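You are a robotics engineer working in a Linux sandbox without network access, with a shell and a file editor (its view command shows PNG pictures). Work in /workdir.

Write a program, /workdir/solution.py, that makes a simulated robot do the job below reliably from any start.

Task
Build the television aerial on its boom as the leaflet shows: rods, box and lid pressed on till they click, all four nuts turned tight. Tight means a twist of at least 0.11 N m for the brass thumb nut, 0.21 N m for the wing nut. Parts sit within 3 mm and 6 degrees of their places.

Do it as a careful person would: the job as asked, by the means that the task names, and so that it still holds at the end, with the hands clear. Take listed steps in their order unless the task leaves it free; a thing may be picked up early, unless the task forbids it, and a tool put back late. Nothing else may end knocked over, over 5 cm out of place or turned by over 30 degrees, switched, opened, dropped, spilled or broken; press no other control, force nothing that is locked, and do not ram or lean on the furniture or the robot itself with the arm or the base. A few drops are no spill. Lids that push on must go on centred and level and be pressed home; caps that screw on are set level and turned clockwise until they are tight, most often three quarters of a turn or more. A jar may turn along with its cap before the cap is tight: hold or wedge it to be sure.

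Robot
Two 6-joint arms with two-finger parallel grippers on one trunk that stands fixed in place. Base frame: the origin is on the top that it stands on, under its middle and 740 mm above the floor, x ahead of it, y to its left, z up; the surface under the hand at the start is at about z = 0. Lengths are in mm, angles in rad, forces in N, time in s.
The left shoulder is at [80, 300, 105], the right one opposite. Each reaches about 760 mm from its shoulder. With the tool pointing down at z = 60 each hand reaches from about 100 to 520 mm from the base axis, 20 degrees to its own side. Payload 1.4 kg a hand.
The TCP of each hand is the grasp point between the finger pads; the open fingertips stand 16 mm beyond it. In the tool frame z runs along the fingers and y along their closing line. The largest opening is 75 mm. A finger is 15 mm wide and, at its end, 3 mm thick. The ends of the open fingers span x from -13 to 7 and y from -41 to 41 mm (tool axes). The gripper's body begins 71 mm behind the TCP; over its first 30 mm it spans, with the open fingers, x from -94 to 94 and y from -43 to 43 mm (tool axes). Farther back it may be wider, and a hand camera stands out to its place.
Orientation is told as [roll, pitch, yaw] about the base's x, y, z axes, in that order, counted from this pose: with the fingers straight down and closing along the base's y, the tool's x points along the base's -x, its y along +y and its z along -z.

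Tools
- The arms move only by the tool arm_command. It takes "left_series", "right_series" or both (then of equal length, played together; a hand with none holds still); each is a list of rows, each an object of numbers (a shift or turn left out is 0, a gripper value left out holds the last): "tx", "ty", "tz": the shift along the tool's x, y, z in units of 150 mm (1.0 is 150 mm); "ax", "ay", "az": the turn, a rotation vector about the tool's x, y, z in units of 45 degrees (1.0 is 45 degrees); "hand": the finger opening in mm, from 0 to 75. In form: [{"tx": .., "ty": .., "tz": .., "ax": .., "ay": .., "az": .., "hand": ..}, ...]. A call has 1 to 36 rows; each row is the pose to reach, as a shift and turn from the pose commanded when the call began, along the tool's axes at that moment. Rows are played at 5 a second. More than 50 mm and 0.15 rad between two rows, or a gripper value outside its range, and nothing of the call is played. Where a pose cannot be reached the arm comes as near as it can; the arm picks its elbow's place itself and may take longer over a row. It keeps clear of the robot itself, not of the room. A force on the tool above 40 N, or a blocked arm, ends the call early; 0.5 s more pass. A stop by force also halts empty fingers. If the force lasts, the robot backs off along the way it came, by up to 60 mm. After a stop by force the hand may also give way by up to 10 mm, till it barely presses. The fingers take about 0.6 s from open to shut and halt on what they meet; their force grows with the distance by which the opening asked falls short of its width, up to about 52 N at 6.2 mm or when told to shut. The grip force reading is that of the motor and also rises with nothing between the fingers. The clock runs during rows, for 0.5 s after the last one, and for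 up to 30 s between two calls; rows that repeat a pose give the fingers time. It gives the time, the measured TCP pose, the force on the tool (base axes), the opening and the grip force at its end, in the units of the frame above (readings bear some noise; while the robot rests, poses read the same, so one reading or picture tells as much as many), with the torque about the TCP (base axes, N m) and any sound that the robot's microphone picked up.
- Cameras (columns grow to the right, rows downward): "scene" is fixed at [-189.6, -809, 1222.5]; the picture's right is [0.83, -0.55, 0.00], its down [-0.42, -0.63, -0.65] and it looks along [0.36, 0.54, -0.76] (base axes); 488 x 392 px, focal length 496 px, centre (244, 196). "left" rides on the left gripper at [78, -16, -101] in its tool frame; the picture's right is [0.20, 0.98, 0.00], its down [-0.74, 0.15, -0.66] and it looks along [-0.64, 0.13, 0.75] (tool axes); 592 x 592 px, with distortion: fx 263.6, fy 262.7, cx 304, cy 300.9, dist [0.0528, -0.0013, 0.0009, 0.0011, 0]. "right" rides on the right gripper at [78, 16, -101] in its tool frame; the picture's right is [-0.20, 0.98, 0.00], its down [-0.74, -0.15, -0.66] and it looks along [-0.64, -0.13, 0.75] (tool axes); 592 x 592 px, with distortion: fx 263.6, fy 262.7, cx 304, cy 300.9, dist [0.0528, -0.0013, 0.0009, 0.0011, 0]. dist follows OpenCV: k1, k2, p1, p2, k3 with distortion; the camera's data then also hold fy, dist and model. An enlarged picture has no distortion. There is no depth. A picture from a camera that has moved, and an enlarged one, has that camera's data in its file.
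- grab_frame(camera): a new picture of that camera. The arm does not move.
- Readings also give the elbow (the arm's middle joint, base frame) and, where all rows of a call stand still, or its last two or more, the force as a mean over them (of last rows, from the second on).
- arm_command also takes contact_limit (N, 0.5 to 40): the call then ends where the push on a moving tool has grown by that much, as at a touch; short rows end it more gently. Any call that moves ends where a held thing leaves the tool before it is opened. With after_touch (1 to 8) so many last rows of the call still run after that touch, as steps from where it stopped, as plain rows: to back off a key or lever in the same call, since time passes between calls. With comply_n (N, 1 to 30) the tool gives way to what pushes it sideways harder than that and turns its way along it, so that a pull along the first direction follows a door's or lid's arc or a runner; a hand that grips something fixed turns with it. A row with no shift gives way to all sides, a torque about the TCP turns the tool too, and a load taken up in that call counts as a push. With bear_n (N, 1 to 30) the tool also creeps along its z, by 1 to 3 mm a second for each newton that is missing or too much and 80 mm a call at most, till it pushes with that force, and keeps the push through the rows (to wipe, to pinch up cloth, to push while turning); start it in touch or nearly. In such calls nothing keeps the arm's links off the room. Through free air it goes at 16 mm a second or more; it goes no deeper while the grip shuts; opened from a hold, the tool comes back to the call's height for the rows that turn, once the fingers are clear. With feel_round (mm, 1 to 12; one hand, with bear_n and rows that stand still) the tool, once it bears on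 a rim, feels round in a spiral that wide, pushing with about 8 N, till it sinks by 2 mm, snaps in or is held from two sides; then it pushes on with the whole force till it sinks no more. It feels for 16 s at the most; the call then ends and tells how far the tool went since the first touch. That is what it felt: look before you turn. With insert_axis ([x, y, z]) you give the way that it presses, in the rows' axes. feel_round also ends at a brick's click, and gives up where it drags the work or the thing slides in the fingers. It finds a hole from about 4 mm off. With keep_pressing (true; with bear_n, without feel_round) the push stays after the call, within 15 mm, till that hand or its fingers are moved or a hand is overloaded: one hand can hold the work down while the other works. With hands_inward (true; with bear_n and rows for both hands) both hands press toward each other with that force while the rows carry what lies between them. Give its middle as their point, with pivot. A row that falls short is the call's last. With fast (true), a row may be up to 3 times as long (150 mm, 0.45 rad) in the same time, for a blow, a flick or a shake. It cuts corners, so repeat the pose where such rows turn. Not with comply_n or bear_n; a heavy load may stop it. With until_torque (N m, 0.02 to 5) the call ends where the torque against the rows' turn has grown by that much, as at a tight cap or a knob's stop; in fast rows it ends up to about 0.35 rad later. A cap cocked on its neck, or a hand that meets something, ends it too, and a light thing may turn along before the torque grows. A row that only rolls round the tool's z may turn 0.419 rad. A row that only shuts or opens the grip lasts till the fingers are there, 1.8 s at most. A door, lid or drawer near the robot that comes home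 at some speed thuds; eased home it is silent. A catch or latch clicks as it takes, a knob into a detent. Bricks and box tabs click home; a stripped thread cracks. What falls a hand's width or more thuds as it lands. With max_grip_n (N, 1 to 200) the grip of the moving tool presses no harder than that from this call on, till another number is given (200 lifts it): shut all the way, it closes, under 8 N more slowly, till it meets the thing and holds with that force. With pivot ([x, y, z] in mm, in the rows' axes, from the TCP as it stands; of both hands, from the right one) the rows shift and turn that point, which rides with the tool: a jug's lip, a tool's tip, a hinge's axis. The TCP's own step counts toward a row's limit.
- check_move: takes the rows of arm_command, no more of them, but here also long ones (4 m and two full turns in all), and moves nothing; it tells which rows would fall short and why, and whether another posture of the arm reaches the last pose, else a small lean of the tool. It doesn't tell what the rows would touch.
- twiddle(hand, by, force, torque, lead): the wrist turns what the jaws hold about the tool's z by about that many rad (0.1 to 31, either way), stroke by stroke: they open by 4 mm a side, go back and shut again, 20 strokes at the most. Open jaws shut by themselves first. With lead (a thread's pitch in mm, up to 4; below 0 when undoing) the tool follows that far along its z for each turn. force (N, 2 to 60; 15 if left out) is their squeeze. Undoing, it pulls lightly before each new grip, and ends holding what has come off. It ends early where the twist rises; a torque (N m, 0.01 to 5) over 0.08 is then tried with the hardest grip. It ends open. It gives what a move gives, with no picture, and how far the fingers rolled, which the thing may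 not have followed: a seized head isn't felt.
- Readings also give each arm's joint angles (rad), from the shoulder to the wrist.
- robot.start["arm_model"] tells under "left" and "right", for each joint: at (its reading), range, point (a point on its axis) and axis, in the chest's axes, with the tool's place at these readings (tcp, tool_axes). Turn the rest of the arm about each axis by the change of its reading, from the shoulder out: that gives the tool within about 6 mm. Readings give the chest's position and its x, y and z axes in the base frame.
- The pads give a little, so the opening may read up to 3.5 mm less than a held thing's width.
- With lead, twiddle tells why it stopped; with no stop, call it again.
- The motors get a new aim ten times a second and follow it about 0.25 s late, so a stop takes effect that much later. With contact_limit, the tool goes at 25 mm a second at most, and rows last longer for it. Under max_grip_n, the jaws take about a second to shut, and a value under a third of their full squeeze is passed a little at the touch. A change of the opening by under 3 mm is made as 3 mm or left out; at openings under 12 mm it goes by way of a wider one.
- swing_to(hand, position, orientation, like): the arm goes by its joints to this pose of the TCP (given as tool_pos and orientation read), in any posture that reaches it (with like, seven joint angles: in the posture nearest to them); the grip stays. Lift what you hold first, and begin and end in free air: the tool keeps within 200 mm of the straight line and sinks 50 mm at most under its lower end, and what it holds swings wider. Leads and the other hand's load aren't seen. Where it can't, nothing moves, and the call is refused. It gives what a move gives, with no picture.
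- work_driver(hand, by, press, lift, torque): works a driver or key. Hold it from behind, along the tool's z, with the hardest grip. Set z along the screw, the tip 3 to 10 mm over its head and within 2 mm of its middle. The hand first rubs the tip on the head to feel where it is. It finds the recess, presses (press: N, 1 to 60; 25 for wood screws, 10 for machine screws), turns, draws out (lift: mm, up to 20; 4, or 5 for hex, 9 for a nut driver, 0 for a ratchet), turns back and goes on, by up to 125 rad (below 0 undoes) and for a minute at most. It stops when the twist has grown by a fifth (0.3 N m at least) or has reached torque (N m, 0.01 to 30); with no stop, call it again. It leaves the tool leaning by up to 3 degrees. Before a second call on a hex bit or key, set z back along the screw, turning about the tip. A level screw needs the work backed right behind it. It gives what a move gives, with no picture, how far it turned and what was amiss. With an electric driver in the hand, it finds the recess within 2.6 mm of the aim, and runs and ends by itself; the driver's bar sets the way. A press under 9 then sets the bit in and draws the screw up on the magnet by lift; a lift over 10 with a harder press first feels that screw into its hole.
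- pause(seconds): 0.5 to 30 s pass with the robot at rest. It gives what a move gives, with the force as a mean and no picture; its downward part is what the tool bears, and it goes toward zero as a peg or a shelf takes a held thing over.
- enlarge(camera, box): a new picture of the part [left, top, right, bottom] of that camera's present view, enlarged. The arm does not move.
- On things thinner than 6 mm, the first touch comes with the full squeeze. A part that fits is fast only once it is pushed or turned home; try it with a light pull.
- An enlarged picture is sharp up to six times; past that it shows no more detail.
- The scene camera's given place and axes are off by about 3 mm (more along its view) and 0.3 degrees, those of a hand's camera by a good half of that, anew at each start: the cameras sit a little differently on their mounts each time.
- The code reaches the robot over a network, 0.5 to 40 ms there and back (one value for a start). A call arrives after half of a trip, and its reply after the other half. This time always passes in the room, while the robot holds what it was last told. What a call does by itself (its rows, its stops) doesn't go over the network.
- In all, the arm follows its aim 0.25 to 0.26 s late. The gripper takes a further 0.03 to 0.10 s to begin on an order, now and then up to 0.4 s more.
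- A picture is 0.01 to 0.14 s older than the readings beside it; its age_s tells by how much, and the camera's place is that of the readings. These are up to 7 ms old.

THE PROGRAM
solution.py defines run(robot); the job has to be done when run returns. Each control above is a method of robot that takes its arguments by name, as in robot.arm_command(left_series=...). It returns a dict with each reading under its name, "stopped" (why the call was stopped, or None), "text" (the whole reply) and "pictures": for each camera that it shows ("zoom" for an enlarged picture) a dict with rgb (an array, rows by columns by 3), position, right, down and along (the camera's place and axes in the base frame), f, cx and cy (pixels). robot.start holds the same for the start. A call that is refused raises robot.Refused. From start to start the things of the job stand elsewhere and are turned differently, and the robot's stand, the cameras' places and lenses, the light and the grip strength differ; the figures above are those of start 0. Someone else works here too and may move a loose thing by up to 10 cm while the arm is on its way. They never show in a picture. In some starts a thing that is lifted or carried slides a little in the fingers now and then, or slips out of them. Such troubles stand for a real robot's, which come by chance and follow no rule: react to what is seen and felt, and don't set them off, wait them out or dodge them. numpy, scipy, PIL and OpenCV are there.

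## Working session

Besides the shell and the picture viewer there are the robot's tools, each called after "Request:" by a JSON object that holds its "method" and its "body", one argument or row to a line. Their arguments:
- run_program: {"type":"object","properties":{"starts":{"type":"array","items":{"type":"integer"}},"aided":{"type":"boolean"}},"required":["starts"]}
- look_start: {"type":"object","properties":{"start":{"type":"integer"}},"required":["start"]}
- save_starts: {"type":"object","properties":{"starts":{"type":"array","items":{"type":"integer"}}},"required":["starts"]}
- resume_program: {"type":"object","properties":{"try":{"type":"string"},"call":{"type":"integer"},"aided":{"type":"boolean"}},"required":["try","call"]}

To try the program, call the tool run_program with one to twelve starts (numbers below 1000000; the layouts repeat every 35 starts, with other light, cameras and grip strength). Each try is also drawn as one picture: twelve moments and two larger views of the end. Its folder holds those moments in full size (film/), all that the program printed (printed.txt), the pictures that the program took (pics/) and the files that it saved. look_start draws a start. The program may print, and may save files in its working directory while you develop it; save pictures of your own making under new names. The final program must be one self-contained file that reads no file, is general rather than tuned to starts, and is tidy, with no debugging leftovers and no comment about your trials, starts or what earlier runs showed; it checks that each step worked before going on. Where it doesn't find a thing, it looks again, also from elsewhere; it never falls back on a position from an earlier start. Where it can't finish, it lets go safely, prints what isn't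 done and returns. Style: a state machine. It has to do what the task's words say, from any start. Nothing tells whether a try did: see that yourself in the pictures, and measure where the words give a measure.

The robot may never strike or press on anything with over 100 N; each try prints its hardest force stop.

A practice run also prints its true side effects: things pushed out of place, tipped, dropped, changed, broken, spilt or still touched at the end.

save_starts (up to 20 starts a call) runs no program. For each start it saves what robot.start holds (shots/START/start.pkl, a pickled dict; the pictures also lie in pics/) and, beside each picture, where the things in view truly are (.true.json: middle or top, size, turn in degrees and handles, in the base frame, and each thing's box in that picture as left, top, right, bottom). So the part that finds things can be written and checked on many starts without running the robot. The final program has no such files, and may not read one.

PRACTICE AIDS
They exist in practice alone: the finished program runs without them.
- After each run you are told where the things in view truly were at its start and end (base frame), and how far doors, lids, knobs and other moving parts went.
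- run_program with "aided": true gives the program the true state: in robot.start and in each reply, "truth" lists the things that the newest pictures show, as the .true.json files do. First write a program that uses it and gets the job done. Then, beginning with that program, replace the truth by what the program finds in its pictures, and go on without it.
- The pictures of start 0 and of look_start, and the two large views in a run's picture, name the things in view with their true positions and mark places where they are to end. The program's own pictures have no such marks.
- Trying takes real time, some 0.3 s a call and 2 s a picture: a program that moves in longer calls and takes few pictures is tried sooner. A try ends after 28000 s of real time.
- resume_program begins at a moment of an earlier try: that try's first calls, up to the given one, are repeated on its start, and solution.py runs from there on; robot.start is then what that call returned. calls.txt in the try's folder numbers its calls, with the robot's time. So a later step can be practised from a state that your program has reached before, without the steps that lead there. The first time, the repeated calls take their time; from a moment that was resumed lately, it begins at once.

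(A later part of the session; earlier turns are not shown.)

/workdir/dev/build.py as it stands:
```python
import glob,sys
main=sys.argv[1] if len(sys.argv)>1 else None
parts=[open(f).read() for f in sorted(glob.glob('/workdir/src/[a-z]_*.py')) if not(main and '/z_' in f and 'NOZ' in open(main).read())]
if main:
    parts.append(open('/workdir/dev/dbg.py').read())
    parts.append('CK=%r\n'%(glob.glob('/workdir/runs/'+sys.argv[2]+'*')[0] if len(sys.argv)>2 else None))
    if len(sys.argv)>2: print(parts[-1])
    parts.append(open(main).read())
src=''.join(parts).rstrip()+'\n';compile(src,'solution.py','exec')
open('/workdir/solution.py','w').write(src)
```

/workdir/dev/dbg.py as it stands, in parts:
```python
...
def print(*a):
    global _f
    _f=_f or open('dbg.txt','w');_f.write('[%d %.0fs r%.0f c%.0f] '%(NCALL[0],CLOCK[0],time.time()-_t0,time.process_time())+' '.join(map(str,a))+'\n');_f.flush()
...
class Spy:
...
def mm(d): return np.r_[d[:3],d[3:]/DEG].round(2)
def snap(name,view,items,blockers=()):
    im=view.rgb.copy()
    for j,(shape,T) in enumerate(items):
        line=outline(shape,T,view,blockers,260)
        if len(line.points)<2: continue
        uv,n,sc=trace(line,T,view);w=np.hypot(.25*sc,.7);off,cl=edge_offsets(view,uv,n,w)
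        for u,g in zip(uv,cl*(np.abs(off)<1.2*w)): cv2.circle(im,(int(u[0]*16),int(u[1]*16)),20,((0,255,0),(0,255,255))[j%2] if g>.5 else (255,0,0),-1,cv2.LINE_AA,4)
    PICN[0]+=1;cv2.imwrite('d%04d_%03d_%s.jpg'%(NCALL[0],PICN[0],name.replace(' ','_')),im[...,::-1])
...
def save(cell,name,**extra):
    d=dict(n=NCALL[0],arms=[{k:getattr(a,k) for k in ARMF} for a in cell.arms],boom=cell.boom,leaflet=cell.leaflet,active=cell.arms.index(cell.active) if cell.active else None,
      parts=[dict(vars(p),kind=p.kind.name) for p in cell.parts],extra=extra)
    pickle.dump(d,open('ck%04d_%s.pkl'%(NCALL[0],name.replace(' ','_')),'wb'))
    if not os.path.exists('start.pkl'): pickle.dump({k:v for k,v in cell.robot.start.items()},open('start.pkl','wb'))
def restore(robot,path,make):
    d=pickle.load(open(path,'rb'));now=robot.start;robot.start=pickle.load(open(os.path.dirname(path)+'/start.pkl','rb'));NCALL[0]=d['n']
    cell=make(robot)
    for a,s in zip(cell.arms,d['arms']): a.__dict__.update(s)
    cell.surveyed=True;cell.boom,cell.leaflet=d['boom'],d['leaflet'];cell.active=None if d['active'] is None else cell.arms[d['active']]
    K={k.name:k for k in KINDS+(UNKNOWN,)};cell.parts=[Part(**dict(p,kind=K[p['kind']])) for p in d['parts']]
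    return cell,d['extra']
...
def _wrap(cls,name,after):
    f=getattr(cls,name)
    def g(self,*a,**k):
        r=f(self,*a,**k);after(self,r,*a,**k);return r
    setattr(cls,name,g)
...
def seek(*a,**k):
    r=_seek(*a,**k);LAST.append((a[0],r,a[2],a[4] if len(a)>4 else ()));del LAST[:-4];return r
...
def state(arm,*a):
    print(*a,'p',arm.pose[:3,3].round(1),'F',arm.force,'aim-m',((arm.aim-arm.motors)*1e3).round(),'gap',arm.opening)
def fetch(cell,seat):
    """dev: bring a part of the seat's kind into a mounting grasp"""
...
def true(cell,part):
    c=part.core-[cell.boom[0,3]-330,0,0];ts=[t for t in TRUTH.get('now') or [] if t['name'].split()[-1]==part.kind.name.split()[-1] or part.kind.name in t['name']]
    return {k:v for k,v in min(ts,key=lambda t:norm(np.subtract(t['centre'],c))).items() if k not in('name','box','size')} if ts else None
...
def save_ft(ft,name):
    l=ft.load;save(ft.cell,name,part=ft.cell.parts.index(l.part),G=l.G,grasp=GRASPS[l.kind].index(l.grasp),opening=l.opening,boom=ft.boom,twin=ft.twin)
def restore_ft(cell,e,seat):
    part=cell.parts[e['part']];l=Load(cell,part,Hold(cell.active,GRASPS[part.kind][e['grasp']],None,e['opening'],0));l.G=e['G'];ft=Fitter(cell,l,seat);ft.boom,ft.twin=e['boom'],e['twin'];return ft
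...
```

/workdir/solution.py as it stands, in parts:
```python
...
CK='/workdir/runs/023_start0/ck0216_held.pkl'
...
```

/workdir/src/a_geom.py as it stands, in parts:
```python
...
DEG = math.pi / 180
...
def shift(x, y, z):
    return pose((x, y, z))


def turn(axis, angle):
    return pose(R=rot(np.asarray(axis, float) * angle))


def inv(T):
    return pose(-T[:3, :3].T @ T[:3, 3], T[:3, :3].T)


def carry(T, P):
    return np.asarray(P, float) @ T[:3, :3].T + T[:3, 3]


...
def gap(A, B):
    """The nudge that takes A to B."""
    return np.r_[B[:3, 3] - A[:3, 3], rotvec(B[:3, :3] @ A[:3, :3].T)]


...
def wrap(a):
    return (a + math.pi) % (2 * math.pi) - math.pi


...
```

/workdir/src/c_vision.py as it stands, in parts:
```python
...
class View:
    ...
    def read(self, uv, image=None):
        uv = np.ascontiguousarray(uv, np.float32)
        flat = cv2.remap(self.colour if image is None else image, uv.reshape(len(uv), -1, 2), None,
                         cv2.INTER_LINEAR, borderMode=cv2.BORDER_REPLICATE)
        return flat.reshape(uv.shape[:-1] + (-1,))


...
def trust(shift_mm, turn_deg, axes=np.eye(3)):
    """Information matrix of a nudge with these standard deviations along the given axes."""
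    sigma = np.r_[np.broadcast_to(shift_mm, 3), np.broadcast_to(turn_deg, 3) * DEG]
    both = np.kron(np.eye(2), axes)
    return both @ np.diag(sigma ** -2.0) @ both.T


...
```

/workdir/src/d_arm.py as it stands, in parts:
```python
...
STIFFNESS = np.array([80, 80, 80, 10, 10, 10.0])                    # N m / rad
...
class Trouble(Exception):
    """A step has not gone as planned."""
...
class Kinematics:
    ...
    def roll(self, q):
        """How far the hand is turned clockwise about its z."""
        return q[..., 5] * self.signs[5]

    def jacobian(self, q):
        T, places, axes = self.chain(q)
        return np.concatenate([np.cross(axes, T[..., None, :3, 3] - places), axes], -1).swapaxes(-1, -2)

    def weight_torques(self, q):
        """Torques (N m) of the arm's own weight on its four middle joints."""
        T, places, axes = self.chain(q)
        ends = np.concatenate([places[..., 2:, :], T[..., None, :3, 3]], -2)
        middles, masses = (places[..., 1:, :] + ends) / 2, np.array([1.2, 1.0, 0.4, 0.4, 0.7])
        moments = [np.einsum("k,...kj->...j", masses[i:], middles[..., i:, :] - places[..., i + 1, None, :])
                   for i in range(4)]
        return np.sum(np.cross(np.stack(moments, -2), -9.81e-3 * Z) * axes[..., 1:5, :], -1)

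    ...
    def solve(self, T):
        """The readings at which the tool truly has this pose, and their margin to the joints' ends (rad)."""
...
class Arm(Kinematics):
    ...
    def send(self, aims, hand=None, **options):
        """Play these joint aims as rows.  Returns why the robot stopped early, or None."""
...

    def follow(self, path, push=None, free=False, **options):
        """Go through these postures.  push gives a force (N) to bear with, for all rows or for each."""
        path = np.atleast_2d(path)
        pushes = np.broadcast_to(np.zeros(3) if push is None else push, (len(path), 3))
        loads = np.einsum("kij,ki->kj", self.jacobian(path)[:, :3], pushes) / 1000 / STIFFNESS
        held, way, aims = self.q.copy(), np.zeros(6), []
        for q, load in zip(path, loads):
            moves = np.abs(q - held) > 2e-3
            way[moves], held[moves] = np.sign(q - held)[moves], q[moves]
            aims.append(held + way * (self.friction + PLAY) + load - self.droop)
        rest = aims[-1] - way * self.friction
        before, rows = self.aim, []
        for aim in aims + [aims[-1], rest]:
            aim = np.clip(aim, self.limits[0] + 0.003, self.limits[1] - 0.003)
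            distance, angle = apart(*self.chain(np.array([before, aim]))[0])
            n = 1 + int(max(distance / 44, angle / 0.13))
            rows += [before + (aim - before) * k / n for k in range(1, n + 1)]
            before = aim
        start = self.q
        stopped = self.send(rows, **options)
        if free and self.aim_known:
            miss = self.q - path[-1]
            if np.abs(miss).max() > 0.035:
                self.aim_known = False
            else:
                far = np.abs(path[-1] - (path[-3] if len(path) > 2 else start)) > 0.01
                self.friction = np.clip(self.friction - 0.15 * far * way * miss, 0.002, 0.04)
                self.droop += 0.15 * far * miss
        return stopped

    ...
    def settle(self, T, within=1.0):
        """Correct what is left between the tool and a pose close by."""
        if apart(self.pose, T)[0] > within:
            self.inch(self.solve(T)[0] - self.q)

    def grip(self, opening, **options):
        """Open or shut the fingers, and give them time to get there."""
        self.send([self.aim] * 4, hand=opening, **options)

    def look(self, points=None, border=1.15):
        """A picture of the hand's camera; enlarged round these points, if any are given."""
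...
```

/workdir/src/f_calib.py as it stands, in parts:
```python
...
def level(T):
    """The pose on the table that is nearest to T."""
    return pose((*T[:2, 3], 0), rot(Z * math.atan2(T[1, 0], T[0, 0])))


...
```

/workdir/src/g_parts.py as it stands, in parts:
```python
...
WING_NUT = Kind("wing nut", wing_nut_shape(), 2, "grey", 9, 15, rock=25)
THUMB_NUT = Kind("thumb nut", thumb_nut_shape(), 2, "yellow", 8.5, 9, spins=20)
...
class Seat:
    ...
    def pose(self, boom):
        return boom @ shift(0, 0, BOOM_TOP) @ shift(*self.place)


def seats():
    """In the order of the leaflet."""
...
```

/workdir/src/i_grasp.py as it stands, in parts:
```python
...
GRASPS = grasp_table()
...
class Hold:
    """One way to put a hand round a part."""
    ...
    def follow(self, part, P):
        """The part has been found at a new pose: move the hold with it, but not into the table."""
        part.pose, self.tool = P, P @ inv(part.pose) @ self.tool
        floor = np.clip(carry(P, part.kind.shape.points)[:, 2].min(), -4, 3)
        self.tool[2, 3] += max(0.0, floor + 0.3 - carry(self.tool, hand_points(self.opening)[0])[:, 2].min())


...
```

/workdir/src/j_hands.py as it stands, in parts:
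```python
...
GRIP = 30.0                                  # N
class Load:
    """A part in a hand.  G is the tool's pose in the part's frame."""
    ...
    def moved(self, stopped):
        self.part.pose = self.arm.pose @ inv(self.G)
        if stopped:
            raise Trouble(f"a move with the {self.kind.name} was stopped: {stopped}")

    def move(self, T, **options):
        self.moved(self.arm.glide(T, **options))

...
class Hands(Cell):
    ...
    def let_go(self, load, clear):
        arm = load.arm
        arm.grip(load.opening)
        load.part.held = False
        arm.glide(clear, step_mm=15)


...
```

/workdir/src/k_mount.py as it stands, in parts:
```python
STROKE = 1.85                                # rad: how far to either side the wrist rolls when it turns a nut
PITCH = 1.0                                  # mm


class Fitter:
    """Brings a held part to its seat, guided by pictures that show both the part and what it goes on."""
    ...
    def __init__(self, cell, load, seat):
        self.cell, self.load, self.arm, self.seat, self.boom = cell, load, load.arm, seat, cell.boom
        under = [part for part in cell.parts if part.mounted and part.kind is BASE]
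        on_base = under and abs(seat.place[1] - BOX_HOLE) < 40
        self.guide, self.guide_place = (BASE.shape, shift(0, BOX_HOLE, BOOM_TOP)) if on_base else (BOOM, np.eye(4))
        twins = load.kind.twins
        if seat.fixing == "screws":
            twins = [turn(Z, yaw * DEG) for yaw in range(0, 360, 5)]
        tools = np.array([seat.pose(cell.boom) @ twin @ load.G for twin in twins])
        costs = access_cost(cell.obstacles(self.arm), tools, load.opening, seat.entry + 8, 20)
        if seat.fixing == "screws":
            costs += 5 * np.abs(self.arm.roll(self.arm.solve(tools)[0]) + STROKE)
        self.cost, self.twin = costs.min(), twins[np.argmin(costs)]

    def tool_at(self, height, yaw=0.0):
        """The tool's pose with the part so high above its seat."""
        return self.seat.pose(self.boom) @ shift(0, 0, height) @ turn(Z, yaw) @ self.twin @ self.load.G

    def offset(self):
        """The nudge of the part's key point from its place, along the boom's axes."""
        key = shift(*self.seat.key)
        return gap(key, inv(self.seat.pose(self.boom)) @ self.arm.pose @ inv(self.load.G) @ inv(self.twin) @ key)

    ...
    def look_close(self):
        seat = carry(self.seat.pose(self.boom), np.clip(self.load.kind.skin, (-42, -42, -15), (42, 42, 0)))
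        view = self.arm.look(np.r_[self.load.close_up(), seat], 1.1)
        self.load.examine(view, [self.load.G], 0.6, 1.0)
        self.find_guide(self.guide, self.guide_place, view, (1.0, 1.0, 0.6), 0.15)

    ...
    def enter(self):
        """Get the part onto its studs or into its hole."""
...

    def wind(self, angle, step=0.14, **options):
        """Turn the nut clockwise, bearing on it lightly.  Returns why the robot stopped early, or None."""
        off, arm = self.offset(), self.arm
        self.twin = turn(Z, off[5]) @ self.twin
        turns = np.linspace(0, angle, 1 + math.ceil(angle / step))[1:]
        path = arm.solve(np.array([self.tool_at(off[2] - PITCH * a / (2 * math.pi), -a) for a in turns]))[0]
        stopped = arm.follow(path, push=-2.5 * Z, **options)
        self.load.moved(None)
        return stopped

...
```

View /workdir/v/a.jpg

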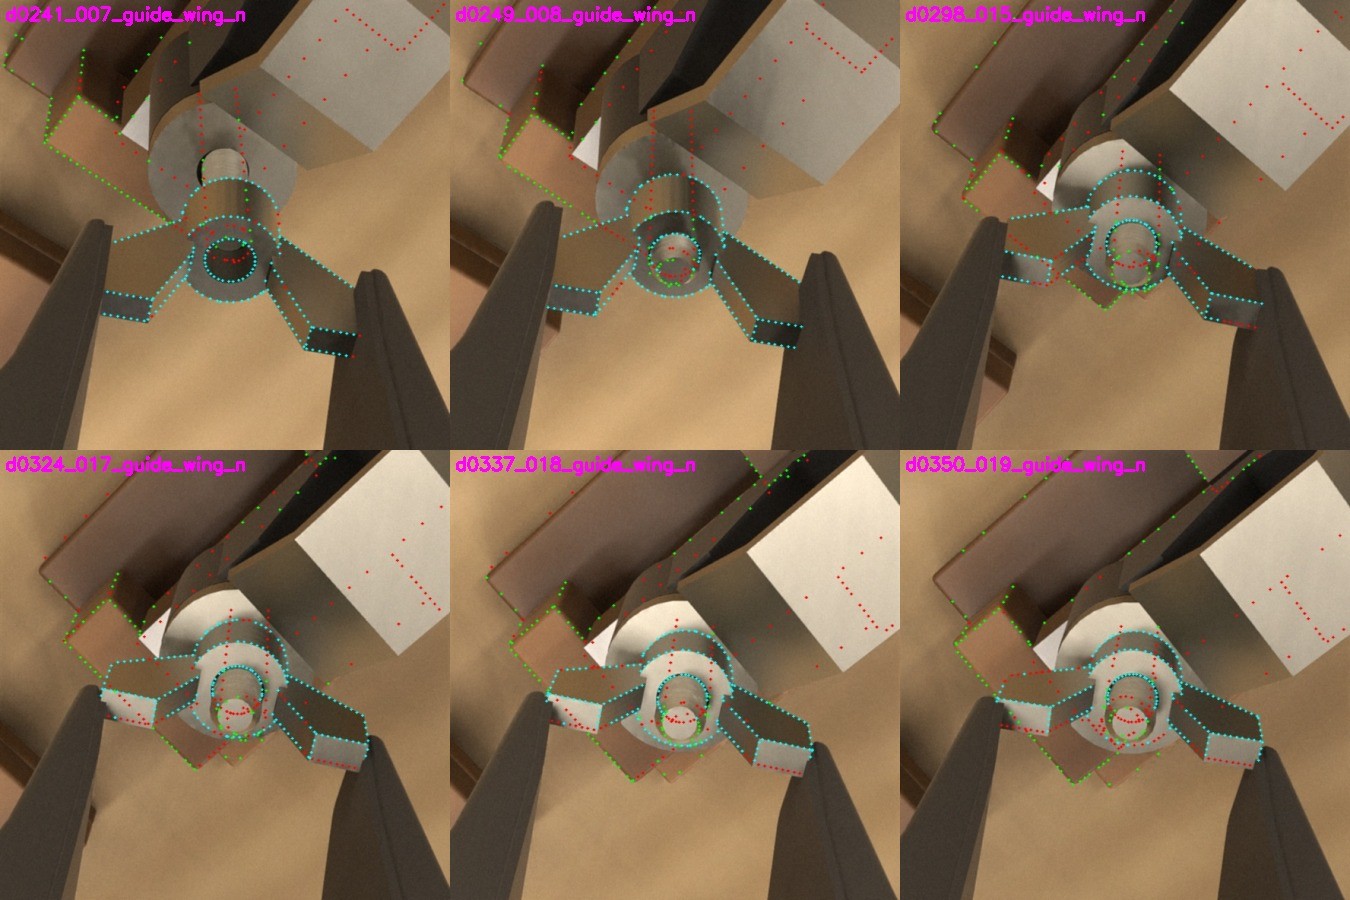

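```bash
cd /workdir && python - <<'E'
s=open('src/k_mount.py').read()
s=s[:s.index("\n    def wind(self")]
s=s.replace("STROKE = 1.85                                # rad: how far to either side the wrist rolls when it turns a nut\nPITCH = 1.0                                  # mm\n","FIRST_ROLL = -1.75                           # rad: the wrist's roll when it begins to turn a nut\n")
s=s.replace("[0]) + STROKE)","[0]) - FIRST_ROLL)")
open('src/k_mount.py','w').write(s)
open('src/l_screw.py','w').write('''

PITCH = {WING_NUT: 1.0, THUMB_NUT: 0.7}      # mm


class Winder:
    """Turns a nut that is on its stud, stroke by stroke.  nut is its pose as this arm meets it."""

    def __init__(self, cell, arm, seat, nut):
        self.cell, self.arm, self.seat, self.kind = cell, arm, seat, seat.kind
        self.grasp = next(grasp for grasp in GRASPS[seat.kind] if grasp.mounts)
        self.G = inv(self.upright(nut)) @ arm.pose
        self.nut = self.upright(nut)

    @staticmethod
    def upright(T):
        return shift(0, 0, T[2, 3]) @ level(T)

    def wind(self, angle, step=0.14, **options):
        """Turn the nut clockwise, bearing on it lightly.  Returns why the robot stopped early, or None."""
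        def turned(a):
            return self.nut @ shift(0, 0, -PITCH[self.kind] * a / (2 * math.pi)) @ turn(Z, -a)

        turns = np.linspace(0, angle, 1 + math.ceil(angle / step))[1:]
        stopped = self.arm.follow(self.arm.solve(np.array([turned(a) @ self.G for a in turns]))[0], push=-2.5 * Z, **options)
        self.nut = turned(angle + wrap(-angle - gap(self.nut @ self.G, self.arm.pose)[5]) if angle < 3 else
                          angle - gap(turned(angle) @ self.G, self.arm.pose)[5])
        return stopped

    def regrip(self, force):
        """Let go of the nut, turn the hand back, and take hold again."""
        arm, G = self.arm, self.grasp.pose
        arm.grip(self.grasp.width + 11)
        steps = len(self.kind.twins)
        back = round((arm.roll(arm.q) - FIRST_ROLL) * 1.1 * steps / (2 * math.pi)) * 2 * math.pi / steps
        turns = np.linspace(0, back, 2 + int(back / 0.13))[1:]
        rises = np.minimum(4, 8 * np.minimum(turns, back - turns))
        stopped = arm.follow(arm.solve(np.array([self.nut @ shift(0, 0, rise) @ turn(Z, a) @ G for a, rise in zip(turns, rises)]))[0])
        self.nut = self.nut @ turn(Z, back)
        view = arm.look(carry(self.nut, self.kind.skin), 1.6)
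        blockers = self.cell.blockers(arm, self.seat.part)
        found = seek(self.kind.shape, self.nut, view, np.linalg.inv(trust((1.5, 1.5, 1.0), (0.7, 0.7, 4))), blockers)
        if found.score > 0.55:
            self.nut = self.upright(found.pose)
        arm.settle(self.nut @ G, 1.5)
        arm.grip(0, max_grip_n=force)
        self.G = inv(self.nut) @ arm.pose
        return stopped
''')
s=open('src/l_screw.py').read()
s=s.replace('''        self.nut = turned(angle + wrap(-angle - gap(self.nut @ self.G, self.arm.pose)[5]) if angle < 3 else
                          angle - gap(turned(angle) @ self.G, self.arm.pose)[5])
''','''        short = (gap(turned(angle) @ self.G, self.arm.pose)[5] + 0.3) % (2 * math.pi) - 0.3
        self.nut = turned(angle - short)
''')
open('src/l_screw.py','w').write(s)
E
ls runs/024_start0/ck03*; cat > dev/m8.py <<'E'
# NOZ
def run(robot):
    robot=Spy(robot);cell,e=restore(robot,CK,Hands);S=seats();seat=S[2];arm=cell.active
    part=seat.part=[p for p in cell.parts if p.held][0];w=Winder(cell,arm,seat,part.pose)
    def log(tag): print(tag,'z %.1f'%w.nut[2,3],'yaw %.0f'%(math.atan2(w.nut[1,0],w.nut[0,0])/DEG),'roll %.2f'%arm.roll(arm.q),'lag',round(1e3*arm.roll(arm.aim-arm.motors)),'F',arm.force,'M',arm.reply['left_torque'],'gap',arm.opening)
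    w.wind(math.pi)
    for k in range(5):
        w.regrip(30);print('STROKE',k,round(LAST[-1][1].score,2),mm(gap(w.grasp.pose,w.G)),true(cell,part));snap('re',LAST[-1][2],[(part.kind.shape,w.nut)]);save(cell,'wind%d'%k,nut=w.nut)
        for j in range(16):
            w.wind(math.pi/16+.01)
            if j%4==0 or arm.roll(arm.aim-arm.motors)>.015: log('  wind')
            if arm.roll(arm.aim-arm.motors)>.028: break
        else: continue
        break
    for j in range(22):
        st=arm.send([arm.aim+np.eye(6)[5]*arm.signs[5]*.02]*3);log('  more');v=arm.look(carry(w.nut,part.kind.skin),1.3);print('      ',true(cell,part))
        if st: break
    print(arm.reply['text'])
    snap('end',v,[])
E
python dev/build.py dev/m8.py 024_start0/ck0311
```

```text
runs/024_start0/ck0311_stroke9.pkl
runs/024_start0/ck0324_stroke10.pkl
runs/024_start0/ck0337_stroke11.pkl
runs/024_start0/ck0350_stroke12.pkl
runs/024_start0/ck0363_stroke13.pkl
runs/024_start0/ck0376_stroke14.pkl
runs/024_start0/ck0389_stroke15.pkl
CK='/workdir/runs/024_start0/ck0311_stroke9.pkl'
```

Request:
{"method": "resume_program", "body": {
  "try": "024_start0",
  "call": 311,
  "aided": true
}}

```text
start 0: the program ran to its end; ended at 778 s after 91 calls; force stops 0; side effects: yagi boom is still touched; yagi wing0 is still touched; picture: runs/025_start0/film.png
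truly, at the start (base frame, mm): folded dipole middle [476.0, 504.0, 11.0], turned -149.0 degrees; matching board middle [478.0, 52.0, 7.0], turned -87.0 degrees; mast clamp block middle [227.0, 440.0, 11.0], turned 176.0 degrees; mast clamp strap middle [687.0, 407.0, 8.0], turned 54.0 degrees; short aerial rod middle [195.0, -409.0, 8.0], turned 138.0 degrees; short aerial rod middle [196.0, -222.0, 8.0], turned -12.0 degrees; short aerial rod middle [444.0, -271.0, 8.0], turned 22.0 degrees; short aerial rod middle [582.0, -336.0, 8.0], turned 149.0 degrees; short aerial rod middle [331.0, -394.0, 8.0], turned 36.0 degrees; short aerial rod middle [587.0, -437.0, 8.0], turned -104.0 degrees; short aerial rod middle [184.0, 0.0, 8.0], turned -176.0 degrees; short aerial rod middle [416.0, -127.0, 8.0], turned -11.0 degrees; long reflector rod middle [160.0, 204.0, 8.0], turned -6.0 degrees; junction box base middle [457.0, 291.0, 19.0], turned -83.0 degrees; brass thumb nut middle [484.0, -77.0, 9.0], turned 167.0 degrees; junction box lid middle [494.0, 162.0, 18.0], turned 69.0 degrees
truly, at the end (base frame, mm): folded dipole middle [476.0, 504.0, 11.0], turned -149.0 degrees; matching board middle [478.0, 52.0, 7.0], turned -87.0 degrees; mast clamp block middle [328.0, 257.0, 43.0], turned 90.0 degrees; mast clamp strap middle [327.0, 257.0, 61.0], turned -90.0 degrees; short aerial rod middle [444.0, -271.0, 8.0], turned 22.0 degrees; short aerial rod middle [582.0, -336.0, 8.0], turned 149.0 degrees; short aerial rod middle [331.0, -394.0, 8.0], turned 36.0 degrees; short aerial rod middle [587.0, -437.0, 8.0], turned -104.0 degrees; short aerial rod middle [184.0, 0.0, 8.0], turned -176.0 degrees; short aerial rod middle [416.0, -127.0, 8.0], turned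 -11.0 degrees; long reflector rod middle [160.0, 204.0, 8.0], turned -6.0 degrees; junction box base middle [457.0, 291.0, 19.0], turned -83.0 degrees; brass thumb nut middle [258.0, -124.0, 9.0], turned -39.0 degrees; junction box lid middle [494.0, 162.0, 18.0], turned 69.0 degrees; wing nut middle [326.0, 283.0, 68.0], turned -170.0 degrees; wing nut middle [487.0, -127.0, 5.0], turned -158.0 degrees
```

```bash
cd /workdir && cat > dev/l.sh <<'E'
#!/bin/bash
# l.sh [run] : compact log
r=${1:-$(ls /workdir/runs | tail -1)}; sed 's/^\[\([0-9]*\) [^]]*\]/\1/; s/  */ /g' /workdir/runs/$r*/dbg.txt
E
chmod +x dev/l.sh; dev/l.sh | cut -c1-170 | head -100
```

```text
323 settled [-0.34 -0.81 0.95 0.01 -0.13 -0.47] F [ 1.1 0. -0.3]
324 STROKE 0 0.84 [ 0.8 0.46 1.1 0.07 0.14 -0.47] {'centre': [330.0, 283.0, 69.0], 'yaw': -148.0, 'tilt': 1, 'foot_top_z': [58.0, 80.0]}
325 wind z 57.9 yaw -159 roll -1.80 lag 4 F [ 0.2 -1.4 3.1] M [0.06, 0.04, 0.03] gap 28.9
329 wind z 57.8 yaw 155 roll -1.01 lag 8 F [0.6 0.6 5. ] M [0.09, 0.03, 0.04] gap 28.9
333 wind z 57.7 yaw 108 roll -0.29 lag 6 F [ 2.7 -1.4 5.3] M [0.19, 0.06, -0.01] gap 28.9
337 wind z 57.6 yaw 62 roll 0.41 lag 3 F [ 0.6 -0.3 3.3] M [-0.08, -0.04, -0.01] gap 28.9
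347 settled [ 0.24 -0.69 -0.08 -0.11 0. -0.17] F [-1. 0.6 -0.9]
348 STROKE 1 0.84 [ 0.09 0.73 0.18 0.12 -0. -0.17] {'centre': [330.0, 283.0, 69.0], 'yaw': 28.0, 'tilt': 1, 'foot_top_z': [57.0, 80.0]}
349 wind z 57.5 yaw -164 roll -1.72 lag 3 F [-0.6 0.3 3.4] M [-0.04, 0.01, -0.01] gap 29.1
353 wind z 57.4 yaw 150 roll -0.94 lag 4 F [-0.6 1. 3.2] M [0.04, -0.01, -0.04] gap 29.1
357 wind z 57.2 yaw 104 roll -0.23 lag 5 F [-2.1 0.1 2.8] M [0.18, -0.08, -0.03] gap 29.1
361 wind z 57.1 yaw 57 roll 0.48 lag 3 F [ 2.5 -0.7 5.1] M [0.07, 0.02, -0.01] gap 29.1
364 wind z 57.0 yaw 24 roll 0.99 lag 18 F [-3. 0.6 1.8] M [0.02, 0.0, 0.07] gap 29.1
371 settled [ 0.35 -0.19 0.06 -0.03 -0.1 0. ] F [ 0.4 -0.1 -0.5]
372 STROKE 2 0.84 [-0.22 0.31 -0.2 0.05 0.03 0. ] {'centre': [330.0, 283.0, 68.0], 'yaw': -155.0, 'tilt': 0, 'foot_top_z': [57.0, 79.0]}
373 wind z 57.1 yaw -166 roll -1.69 lag 21 F [-1.3 -0.1 2.6] M [-0.04, 0.05, 0.16] gap 28.9
374 wind z 57.1 yaw -176 roll -1.52 lag 30 F [ 0.1 -0.8 2.9] M [0.01, 0.08, 0.23] gap 28.9
375 more z 57.1 yaw -176 roll -1.50 lag 36 F [-1.16 0.03 2.07] M [-0.03, 0.08, 0.22] gap 28.9
376 {'centre': [330.0, 283.0, 68.0], 'yaw': -170.0, 'tilt': 0, 'foot_top_z': [57.0, 79.0]}
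377 more z 57.1 yaw -176 roll -1.49 lag 40 F [0.62 0.36 3.73] M [-0.02, 0.09, 0.3] gap 28.9
378 {'centre': [330.0, 283.0, 68.0], 'yaw': -170.0, 'tilt': 0, 'foot_top_z': [57.0, 79.0]}
379 more z 57.1 yaw -176 roll -1.46 lag 37 F [-0.58 0.34 2.81] M [-0.09, 0.04, 0.24] gap 28.9
380 {'centre': [330.0, 283.0, 68.0], 'yaw': -171.0, 'tilt': 0, 'foot_top_z': [57.0, 79.0]}
381 more z 57.1 yaw -176 roll -1.44 lag 35 F [0.97 0.25 3.28] M [-0.06, 0.04, 0.2] gap 28.9
382 {'centre': [330.0, 283.0, 68.0], 'yaw': -171.0, 'tilt': 1, 'foot_top_z': [57.0, 79.0]}
383 more z 57.1 yaw -176 roll -1.42 lag 35 F [1.33 0.22 3.22] M [0.0, 0.03, 0.18] gap 28.9
384 {'centre': [329.0, 283.0, 68.0], 'yaw': -171.0, 'tilt': 1, 'foot_top_z': [57.0, 79.0]}
385 more z 57.1 yaw -176 roll -1.40 lag 34 F [0.73 0.38 2.95] M [0.01, 0.0, 0.15] gap 28.9
386 {'centre': [329.0, 283.0, 68.0], 'yaw': -171.0, 'tilt': 1, 'foot_top_z': [57.0, 79.0]}
387 more z 57.1 yaw -176 roll -1.38 lag 30 F [ 0.98 -0.34 2.44] M [-0.04, -0.02, 0.16] gap 28.7
388 {'centre': [329.0, 283.0, 68.0], 'yaw': -171.0, 'tilt': 2, 'foot_top_z': [57.0, 80.0]}
389 more z 57.1 yaw -176 roll -1.35 lag 20 F [-0.37 -0.63 2.55] M [0.0, -0.07, 0.11] gap 28.7
390 {'centre': [329.0, 283.0, 68.0], 'yaw': -171.0, 'tilt': 2, 'foot_top_z': [57.0, 80.0]}
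391 more z 57.1 yaw -176 roll -1.33 lag 19 F [ 0.98 -0.3 3.28] M [0.0, -0.02, 0.13] gap 28.5
392 {'centre': [328.0, 283.0, 68.0], 'yaw': -171.0, 'tilt': 2, 'foot_top_z': [57.0, 80.0]}
393 more z 57.1 yaw -176 roll -1.31 lag 19 F [-0.22 -0.17 2.37] M [0.03, -0.03, 0.1] gap 28.3
394 {'centre': [328.0, 283.0, 68.0], 'yaw': -171.0, 'tilt': 2, 'foot_top_z': [57.0, 80.0]}
395 more z 57.1 yaw -176 roll -1.29 lag 21 F [0.44 0.75 2.21] M [-0.07, -0.08, 0.09] gap 28.3
396 {'centre': [328.0, 283.0, 68.0], 'yaw': -171.0, 'tilt': 2, 'foot_top_z': [57.0, 80.0]}
397 more z 57.1 yaw -176 roll -1.27 lag 18 F [ 2.45 -0.03 2.54] M [-0.01, 0.01, 0.05] gap 28.1
398 {'centre': [328.0, 283.0, 68.0], 'yaw': -171.0, 'tilt': 3, 'foot_top_z': [57.0, 80.0]}
399 more z 57.1 yaw -176 roll -1.25 lag 21 F [0.88 0.4 1.99] M [-0.03, 0.01, 0.08] gap 28.1
400 {'centre': [327.0, 283.0, 68.0], 'yaw': -171.0, 'tilt': 3, 'foot_top_z': [56.0, 80.0]}
401 ! arm_command stopped in row 3 (left hand): the held thing left the tool; the commanded pose is now the measured one {'stopped in row 3 (left hand)': 'the held thing 
401 more z 57.1 yaw -176 roll -1.22 lag 0 F [1.56 0.26 1.53] M [0.02, 0.03, -0.02] gap 16.1
402 {'centre': [326.0, 283.0, 68.0], 'yaw': -170.0, 'tilt': 5, 'foot_top_z': [56.0, 81.0]}
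402 clock: 777.9
left_tool_pos: [331.4, 283.4, 85.1]
left_orientation: [-0.016, 0.026, 1.327]
left_contact_force: [-0.4, -0.2, -0.8]
left_mean force: [1.56, 0.26, 1.53]
left_torque: [0.02, 0.03, -0.02]
left_finger_gap: 16.1
left_gripper_force: 25.3
left_joint angles: [-0.11, 0.052, 0.0, 1.937, 1.147, 1.541, 1.216]
left_elbow: [93.0, 304.1, 369.1]
right_tool_pos: [65.8, -626.0, 290.3]
right_orientation: [-0.003, -0.695, -1.551]
right_contact_force: [0.7, 0.3, -1.1]
right_mean force: [0.21, 0.25, -0.01]
right_torque: [0.01, -0.07, 0.0]
right_finger_gap: 75.0
right_gripper_force: 0.1
right_joint angles: [-1.552, -0.103, 0.0, 1.347, 1.201, 1.574, 0.0]
right_elbow: [59.9, -293.1, 368.1]
left joints allow a turn about the tool's z of: [3.491, -0.698]
chest position: [0.1, 0.0, 104.9]
chest axes: [[1.0, 0.0, 0.0], [0.0, 1.0, 0.0], [0.0, 0.0, 1.0]]
stopped in row 3 (left hand): the held thing left the tool; the commanded pose is now the measured one
```

```bash
cd /workdir && cat > dev/m8.py <<'E'
# NOZ
def run(robot):
    robot=Spy(robot);cell,e=restore(robot,CK,Hands);S=seats();seat=S[2];arm=cell.active
    part=seat.part=[p for p in cell.parts if p.held][0];w=Winder(cell,arm,seat,e['nut'])
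    def log(tag): print(tag,'roll %.3f'%arm.roll(arm.q),'lag',round(1e3*arm.roll(arm.aim-arm.motors)),'F',arm.force,'M',arm.reply['left_torque'],'gap',arm.opening,arm.reply['left_gripper_force'],true(cell,part)['yaw'],true(cell,part)['tilt'])
    arm.grip(0,max_grip_n=200);arm.look();log('hard')
    for j in range(30):
        a=.03*(j+1);st=arm.send([arm.solve(w.nut@turn(Z,-a)@w.G)[0]+arm.jacobian(arm.q)[:3].T@(-Z*3)/1000/STIFFNESS]*3);v=arm.look(carry(w.nut,part.kind.skin),1.3);log('  more')
        if st: break
        if j%5==0: snap('end',v,[])
E
python dev/build.py dev/m8.py 025_start0/ck0372
```

```text
CK='/workdir/runs/025_start0/ck0372_wind2.pkl'
```

Request:
{"method": "resume_program", "body": {
  "try": "025_start0",
  "call": 372,
  "aided": true
}}

```text
start 0: the program ran to its end; ended at 795 s after 62 calls; force stops 0; side effects: yagi wing0 is still touched; picture: runs/026_start0/film.png
truly, at the start (base frame, mm): folded dipole middle [476.0, 504.0, 11.0], turned -149.0 degrees; matching board middle [478.0, 52.0, 7.0], turned -87.0 degrees; mast clamp block middle [227.0, 440.0, 11.0], turned 176.0 degrees; mast clamp strap middle [687.0, 407.0, 8.0], turned 54.0 degrees; short aerial rod middle [195.0, -409.0, 8.0], turned 138.0 degrees; short aerial rod middle [196.0, -222.0, 8.0], turned -12.0 degrees; short aerial rod middle [444.0, -271.0, 8.0], turned 22.0 degrees; short aerial rod middle [582.0, -336.0, 8.0], turned 149.0 degrees; short aerial rod middle [331.0, -394.0, 8.0], turned 36.0 degrees; short aerial rod middle [587.0, -437.0, 8.0], turned -104.0 degrees; short aerial rod middle [184.0, 0.0, 8.0], turned -176.0 degrees; short aerial rod middle [416.0, -127.0, 8.0], turned -11.0 degrees; long reflector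 rod middle [160.0, 204.0, 8.0], turned -6.0 degrees; junction box base middle [457.0, 291.0, 19.0], turned -83.0 degrees; brass thumb nut middle [484.0, -77.0, 9.0], turned 167.0 degrees; junction box lid middle [494.0, 162.0, 18.0], turned 69.0 degrees
truly, at the end (base frame, mm): folded dipole middle [476.0, 504.0, 11.0], turned -149.0 degrees; matching board middle [478.0, 52.0, 7.0], turned -87.0 degrees; mast clamp block middle [330.0, 258.0, 42.0], turned 90.0 degrees; mast clamp strap middle [330.0, 258.0, 61.0], turned -90.0 degrees; short aerial rod middle [444.0, -271.0, 8.0], turned 22.0 degrees; short aerial rod middle [582.0, -336.0, 8.0], turned 149.0 degrees; short aerial rod middle [331.0, -394.0, 8.0], turned 36.0 degrees; short aerial rod middle [587.0, -437.0, 8.0], turned -104.0 degrees; short aerial rod middle [184.0, 0.0, 8.0], turned -176.0 degrees; short aerial rod middle [416.0, -127.0, 8.0], turned -11.0 degrees; long reflector rod middle [160.0, 204.0, 8.0], turned -6.0 degrees; junction box base middle [457.0, 291.0, 19.0], turned -83.0 degrees; brass thumb nut middle [258.0, -124.0, 9.0], turned -39.0 degrees; junction box lid middle [494.0, 162.0, 18.0], turned 69.0 degrees; wing nut middle [329.0, 283.0, 68.0], turned 175.0 degrees; wing nut middle [487.0, -127.0, 5.0], turned -158.0 degrees
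```

```bash
cd /workdir && dev/l.sh | cut -c1-170 | head -100
```

```text
374 hard roll -1.886 lag 0 F [ 0.03 -0.07 0.21] M [0.0, 0.01, -0.02] gap 28.9 51.3 -155.0 0
376 more roll -1.882 lag 26 F [-0.78 -0.46 2.12] M [-0.01, 0.01, 0.14] gap 28.9 51.2 -156.0 0
378 more roll -1.858 lag 33 F [-2.02 -0.15 1.84] M [-0.04, 0.08, 0.18] gap 28.9 51.0 -157.0 0
380 more roll -1.828 lag 34 F [-0.37 -0.01 2.89] M [-0.04, 0.07, 0.24] gap 28.9 51.2 -158.0 0
382 more roll -1.799 lag 36 F [-1.68 -0.72 1.79] M [-0.02, 0.09, 0.23] gap 28.9 51.0 -160.0 0
384 more roll -1.764 lag 32 F [-2.39 -0.17 1.86] M [0.02, 0.08, 0.23] gap 28.9 51.4 -162.0 1
386 more roll -1.741 lag 40 F [-2.41 -0.41 2.01] M [0.05, 0.06, 0.23] gap 28.9 51.7 -163.0 1
388 more roll -1.706 lag 36 F [-1.47 -0.61 1.9 ] M [0.0, 0.06, 0.25] gap 28.9 51.5 -165.0 1
390 more roll -1.677 lag 37 F [-2.02 -1.32 2.03] M [0.0, 0.09, 0.29] gap 28.9 51.2 -167.0 0
392 more roll -1.647 lag 38 F [-2.67 -0.63 2.09] M [0.03, 0.07, 0.27] gap 28.9 51.1 -169.0 0
394 more roll -1.626 lag 47 F [-2.09 -0.61 1.45] M [0.0, 0.03, 0.28] gap 28.9 50.4 -170.0 1
396 more roll -1.594 lag 45 F [-0.95 -0.58 2.37] M [0.03, 0.06, 0.3] gap 28.9 51.0 -171.0 0
398 more roll -1.568 lag 49 F [-2.01 -0.7 1.7 ] M [-0.01, 0.05, 0.33] gap 28.9 51.3 -173.0 0
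400 more roll -1.540 lag 51 F [-2.51 -0.99 1.62] M [0.0, 0.09, 0.32] gap 28.9 51.2 -175.0 1
402 more roll -1.507 lag 48 F [-0.73 -0.68 2.84] M [0.04, 0.08, 0.34] gap 28.9 51.4 -176.0 0
404 more roll -1.481 lag 51 F [-0.84 -0.86 2.34] M [0.06, 0.09, 0.33] gap 28.9 51.2 -178.0 0
406 more roll -1.450 lag 50 F [-2.39 -1.52 0.9 ] M [0.04, 0.07, 0.34] gap 28.9 51.1 -179.0 1
408 more roll -1.425 lag 54 F [-1.46 -1.37 2.04] M [0.06, 0.02, 0.4] gap 28.9 51.6 -180.0 0
410 more roll -1.399 lag 57 F [-1.24 -0.85 2.3 ] M [0.06, 0.07, 0.35] gap 28.9 51.4 179.0 1
412 more roll -1.369 lag 56 F [-2.17 -1.48 1.7 ] M [0.07, 0.11, 0.44] gap 28.9 51.2 178.0 1
414 more roll -1.334 lag 50 F [-2.4 -1.36 2.03] M [0.07, 0.07, 0.41] gap 28.9 50.6 177.0 1
416 more roll -1.312 lag 57 F [-1.8 -1.09 1.92] M [0.06, 0.05, 0.39] gap 28.9 51.4 176.0 1
418 more roll -1.284 lag 57 F [-1.46 -0.59 1.96] M [0.02, 0.09, 0.39] gap 28.7 50.2 176.0 1
420 more roll -1.251 lag 53 F [-1.89 -0.37 2.22] M [-0.01, 0.07, 0.38] gap 28.7 50.1 176.0 1
422 more roll -1.219 lag 49 F [-1.38 0.55 2.79] M [-0.04, 0.08, 0.28] gap 28.7 49.8 175.0 1
424 more roll -1.186 lag 45 F [-1.99 0.81 2.61] M [-0.07, 0.07, 0.31] gap 28.7 50.2 175.0 1
426 more roll -1.153 lag 40 F [-2.74 -0.01 1.24] M [-0.07, 0.06, 0.27] gap 28.7 50.2 175.0 1
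428 more roll -1.113 lag 28 F [-2.58 0.16 1.36] M [-0.03, 0.03, 0.22] gap 28.3 49.3 175.0 1
430 more roll -1.088 lag 31 F [-0.68 0.83 2.67] M [-0.05, -0.01, 0.2] gap 28.3 49.5 175.0 1
432 more roll -1.046 lag 17 F [-2.1 0.4 1.76] M [-0.04, 0.02, 0.14] gap 28.1 47.8 175.0 1
434 more roll -1.019 lag 18 F [-1.7 0.71 1.18] M [-0.04, 0.02, 0.09] gap 27.9 46.5 175.0 1
```

```bash
cd /workdir && cat > src/l_screw.py <<'E'


@dataclass
class Thread:
    pitch: float            # mm
    tight: float            # N m, as the task asks
    wanted: float           # N m, as read: with the joint's friction, and with room to spare
    behind: float           # rad by which the pads lag the nut, so that their squeeze helps to turn it


THREADS = {WING_NUT: Thread(1.0, 0.21, 0.37, 0.13), THUMB_NUT: Thread(0.7, 0.11, 0.23, 0.0)}


class Winder:
    """Turns a nut that is on its stud, stroke by stroke.  nut is its pose as this arm meets it."""

    def __init__(self, cell, arm, seat):
        self.cell, self.arm, self.seat, self.kind, self.thread = cell, arm, seat, seat.kind, THREADS[seat.kind]
        self.grasp = next(grasp for grasp in GRASPS[seat.kind] if grasp.mounts)
        self.opening = self.grasp.width + 11
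        self.nut = self.upright(seat.part.pose)
        self.G = inv(self.nut) @ arm.pose

    @staticmethod
    def upright(T):
        return shift(0, 0, T[2, 3]) @ level(T)

    def twist(self):
        return -self.arm.reply[self.arm.side + "_torque"][2]

    def turned(self, angle):
        return self.nut @ shift(0, 0, -self.thread.pitch * angle / (2 * math.pi)) @ turn(Z, -angle)

    def room(self):
        """The turns, from here to the end of the wrist's roll."""
        turns = np.arange(0.13, 4.4, 0.13)
        q, margin = self.arm.solve(np.array([self.turned(a) @ self.G for a in turns]))
        return turns[np.cumprod((margin > 0.0) & (self.arm.roll(q) < -FIRST_ROLL + 0.2)) > 0]

    def wind(self, turns, **options):
        """Turn the nut clockwise, bearing on it lightly.  Returns why the robot stopped early, or None."""
        path = self.arm.solve(np.array([self.turned(a) @ self.G for a in turns]))[0]
        stopped = self.arm.follow(path, push=-2.5 * Z, **options)
        short = (gap(self.turned(turns[-1]) @ self.G, self.arm.pose)[5] + 0.3) % (2 * math.pi) - 0.3
        self.nut = self.turned(turns[-1] - short)
        return stopped

    def regrip(self, force, behind):
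        """Let go of the nut, turn the hand back as far as it goes, and take hold again."""
        arm, G = self.arm, turn(Z, behind) @ self.grasp.pose
        arm.grip(self.opening)
        now = gap(self.nut @ G, arm.pose)[5]
        backs = np.arange(-0.5, 0.75, 1 / len(self.kind.twins)) * 2 * math.pi
        rolls = arm.roll(arm.q) - 0.92 * (backs - now)
        q, margin = arm.solve(np.array([self.nut @ turn(Z, back) @ G for back in backs]))
        back = backs[(margin > 0) & (arm.roll(q) > FIRST_ROLL - 0.2) & (np.abs(arm.roll(q) - rolls) < 1)].max()
        turns = np.linspace(now, back, 3 + int(abs(back - now) / 0.13))[1:]
        rises = np.minimum(4, 8 * np.minimum(np.abs(turns - now), np.abs(back - turns)))
        path = [self.nut @ shift(0, 0, rise) @ turn(Z, a) @ G for a, rise in zip(turns, rises)]
        stopped = arm.follow(arm.solve(np.array(path))[0])
        self.nut = self.nut @ turn(Z, back)
        self.look()
        arm.settle(self.nut @ G, 1.5)
        arm.grip(0, max_grip_n=force)
        self.G = inv(self.nut) @ arm.pose
        if stopped or abs(arm.opening - self.grasp.width + 1) > 3:
            raise Trouble(f"the fingers did not shut on the {self.kind.name}")

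    def look(self):
        view = self.arm.look(carry(self.nut, self.kind.skin), 1.6)
        doubt = np.linalg.inv(trust((1.5, 1.5, 1.0), (0.7, 0.7, 6 if self.kind is WING_NUT else 0.1)))
        found = seek(self.kind.shape, self.nut, view, doubt, self.cell.blockers(self.arm, self.seat.part))
        if found.score > 0.5:
            self.nut = self.upright(found.pose)

    def tighten(self):
        """Turn by small steps with the hardest grip.  Returns the greatest twist that has been read."""
        self.regrip(200, self.thread.behind)
        twists = [0.0, 0.0]
        for angle in np.arange(0.06, min(self.room()[-1], 1.6), 0.06):
            q = self.arm.solve(self.turned(angle) @ self.G)[0]
            if self.arm.send([q + self.arm.strain(q, -2.5 * Z) - self.arm.droop] * 2):
                break
            twists.append(self.twist())
            means = np.convolve(twists, np.ones(3) / 3, "valid")
            if means[-1] > self.thread.wanted or means[-1] < 0.7 * means.max() > 0.7 * self.thread.tight:
                break
        self.nut = self.turned(-gap(self.nut @ self.G, self.arm.pose)[5])
        self.arm.send([self.arm.motors - self.arm.droop])
        return np.convolve(twists + [0], np.ones(3) / 3, "valid").max()

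    def run_down(self):
        for _ in range(40):
            turns = self.room()
            stopped = len(turns) and self.wind(turns, until_torque=0.5 * self.thread.tight)
            if (stopped or self.twist() > 0.7 * self.thread.tight) and self.tighten() > self.thread.wanted - 0.03:
                return
            self.regrip(GRIP, self.thread.behind / 2)
        raise Trouble(f"the {self.kind.name} does not get tight")
E
python - <<'E'
s=open('/workdir/src/l_screw.py').read()
s=s.replace('return -self.arm.reply[self.arm.side + "_torque"][2]','return self.arm.reply[self.arm.side + "_torque"][2]')
open('/workdir/src/l_screw.py','w').write(s)
s=open('/workdir/src/d_arm.py').read()
s=s.replace('''    def weight_torques(self, q):''','''    def strain(self, q, force):
        """How far beyond the posture the joints have to aim for the tool to push with this force (N)."""
        return np.sum(self.jacobian(q)[..., :3, :] * np.asarray(force)[..., None], -2) / 1000 / STIFFNESS

    def weight_torques(self, q):''')
s=s.replace('''        pushes = np.broadcast_to(np.zeros(3) if push is None else push, (len(path), 3))
        loads = np.einsum("kij,ki->kj", self.jacobian(path)[:, :3], pushes) / 1000 / STIFFNESS
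''','''        loads = self.strain(path, push)
''').replace("def follow(self, path, push=None,","def follow(self, path, push=(0, 0, 0),")
open('/workdir/src/d_arm.py','w').write(s)
s=open('/workdir/src/k_mount.py').read()
s+='''
    def lower(self, height):
        """Slide the part down toward this height, till it is stopped."""
        self.load.move(self.tool_at(height), step_mm=3)
        self.look_close()

    def press(self):
        """Press harder and harder until the part clicks.  Returns whether it has."""
        arm = self.arm
        for force in (6, 10, 15, 20, 25, 30, 34):
            q = arm.solve(self.tool_at(self.height - 1))[0]
            stopped = arm.follow([q, q], push=-force * Z)
            if stopped or "click" in arm.reply["text"]:
                break
        clicked = "click" in arm.reply["text"]
        q = arm.q
        arm.follow([q, q], push=np.outer((force / 2, 2), -Z))
        self.load.moved(None)
        return clicked
'''
open('/workdir/src/k_mount.py','w').write(s)
s=open('/workdir/dev/dbg.py').read()
s+='''def _wind(self,r,turns,**k): print('  wind %.2f'%turns[-1],r,'z %.1f'%self.nut[2,3],'roll %.2f'%self.arm.roll(self.arm.q),'M',self.twist(),'F',self.arm.force)
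_wrap(Winder,'wind',_wind)
def _regrip(self,r,*a): print('  regrip',a,round(LAST[-1][1].score,2),mm(gap(self.grasp.pose,self.G)),'z %.1f'%self.nut[2,3],'gap',self.arm.opening,true(self.cell,self.seat.part))
_wrap(Winder,'regrip',_regrip)
_tw=Winder.tighten
def _tighten(self):
    T=[];f=self.twist;self.twist=lambda:(T.append(f()),T[-1])[1]
    r=_tw(self);del self.twist;print('  tighten %.2f'%r,T);return r
Winder.tighten=_tighten
def mount(cell,seat,ft=None):
    ft=ft or fetch(cell,seat);arm,load=ft.arm,ft.load;save_ft(ft,'held_'+seat.kind.name);ft.enter();seat.part=part=load.part
    if seat.fixing=='rests': ft.lower(-1.5)
    elif seat.fixing=='screws':
        ft.lower(2);part.held,part.mounted=False,True;save_ft(ft,'on_'+seat.kind.name);w=Winder(cell,arm,seat);w.run_down();load.opening=w.opening
    else:
        ft.lower(0);save_ft(ft,'on_'+seat.kind.name);f=arm.follow
        def g(*a,**k): r=f(*a,**k);state(arm,'   press',k,mm(ft.offset()));return r
        arm.follow=g;print('CLICK',ft.press());del arm.follow;ft.look_close()
    print('MOUNTED',seat.kind.name,mm(ft.offset()));cell.let_go(load,shift(0,0,45)@arm.pose);part.mounted=True
    part.pose=seat.pose(cell.boom)@turn(Z,math.atan2(part.pose[1,0],part.pose[0,0]) if seat.fixing=='screws' else 0)
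    snap('done',arm.look(carry(seat.pose(ft.boom),seat.kind.skin),1.5),[]);print('TRUE',true(cell,part));save(cell,'done_'+seat.kind.name)
'''
open('/workdir/dev/dbg.py','w').write(s)
E
cat > dev/m9.py <<'E'
# NOZ
def run(robot):
    robot=Spy(robot);cell,e=restore(robot,CK,Hands);S=seats();ft=None;n=sum(p.mounted for p in cell.parts)
    held=[p for p in cell.parts if p.held]
    if held: ft=Fitter(cell,Load(cell,held[0],Hold(cell.active,GRASPS[WING_NUT][0],None,44,0)),S[n]) if 'G' not in e else restore_ft(cell,e,S[n])
    for seat in S[n:]:
        mount(cell,seat,ft);ft=None
E
python dev/build.py dev/m9.py 023_start0/ck0216
```

```text
CK='/workdir/runs/023_start0/ck0216_held.pkl'
```

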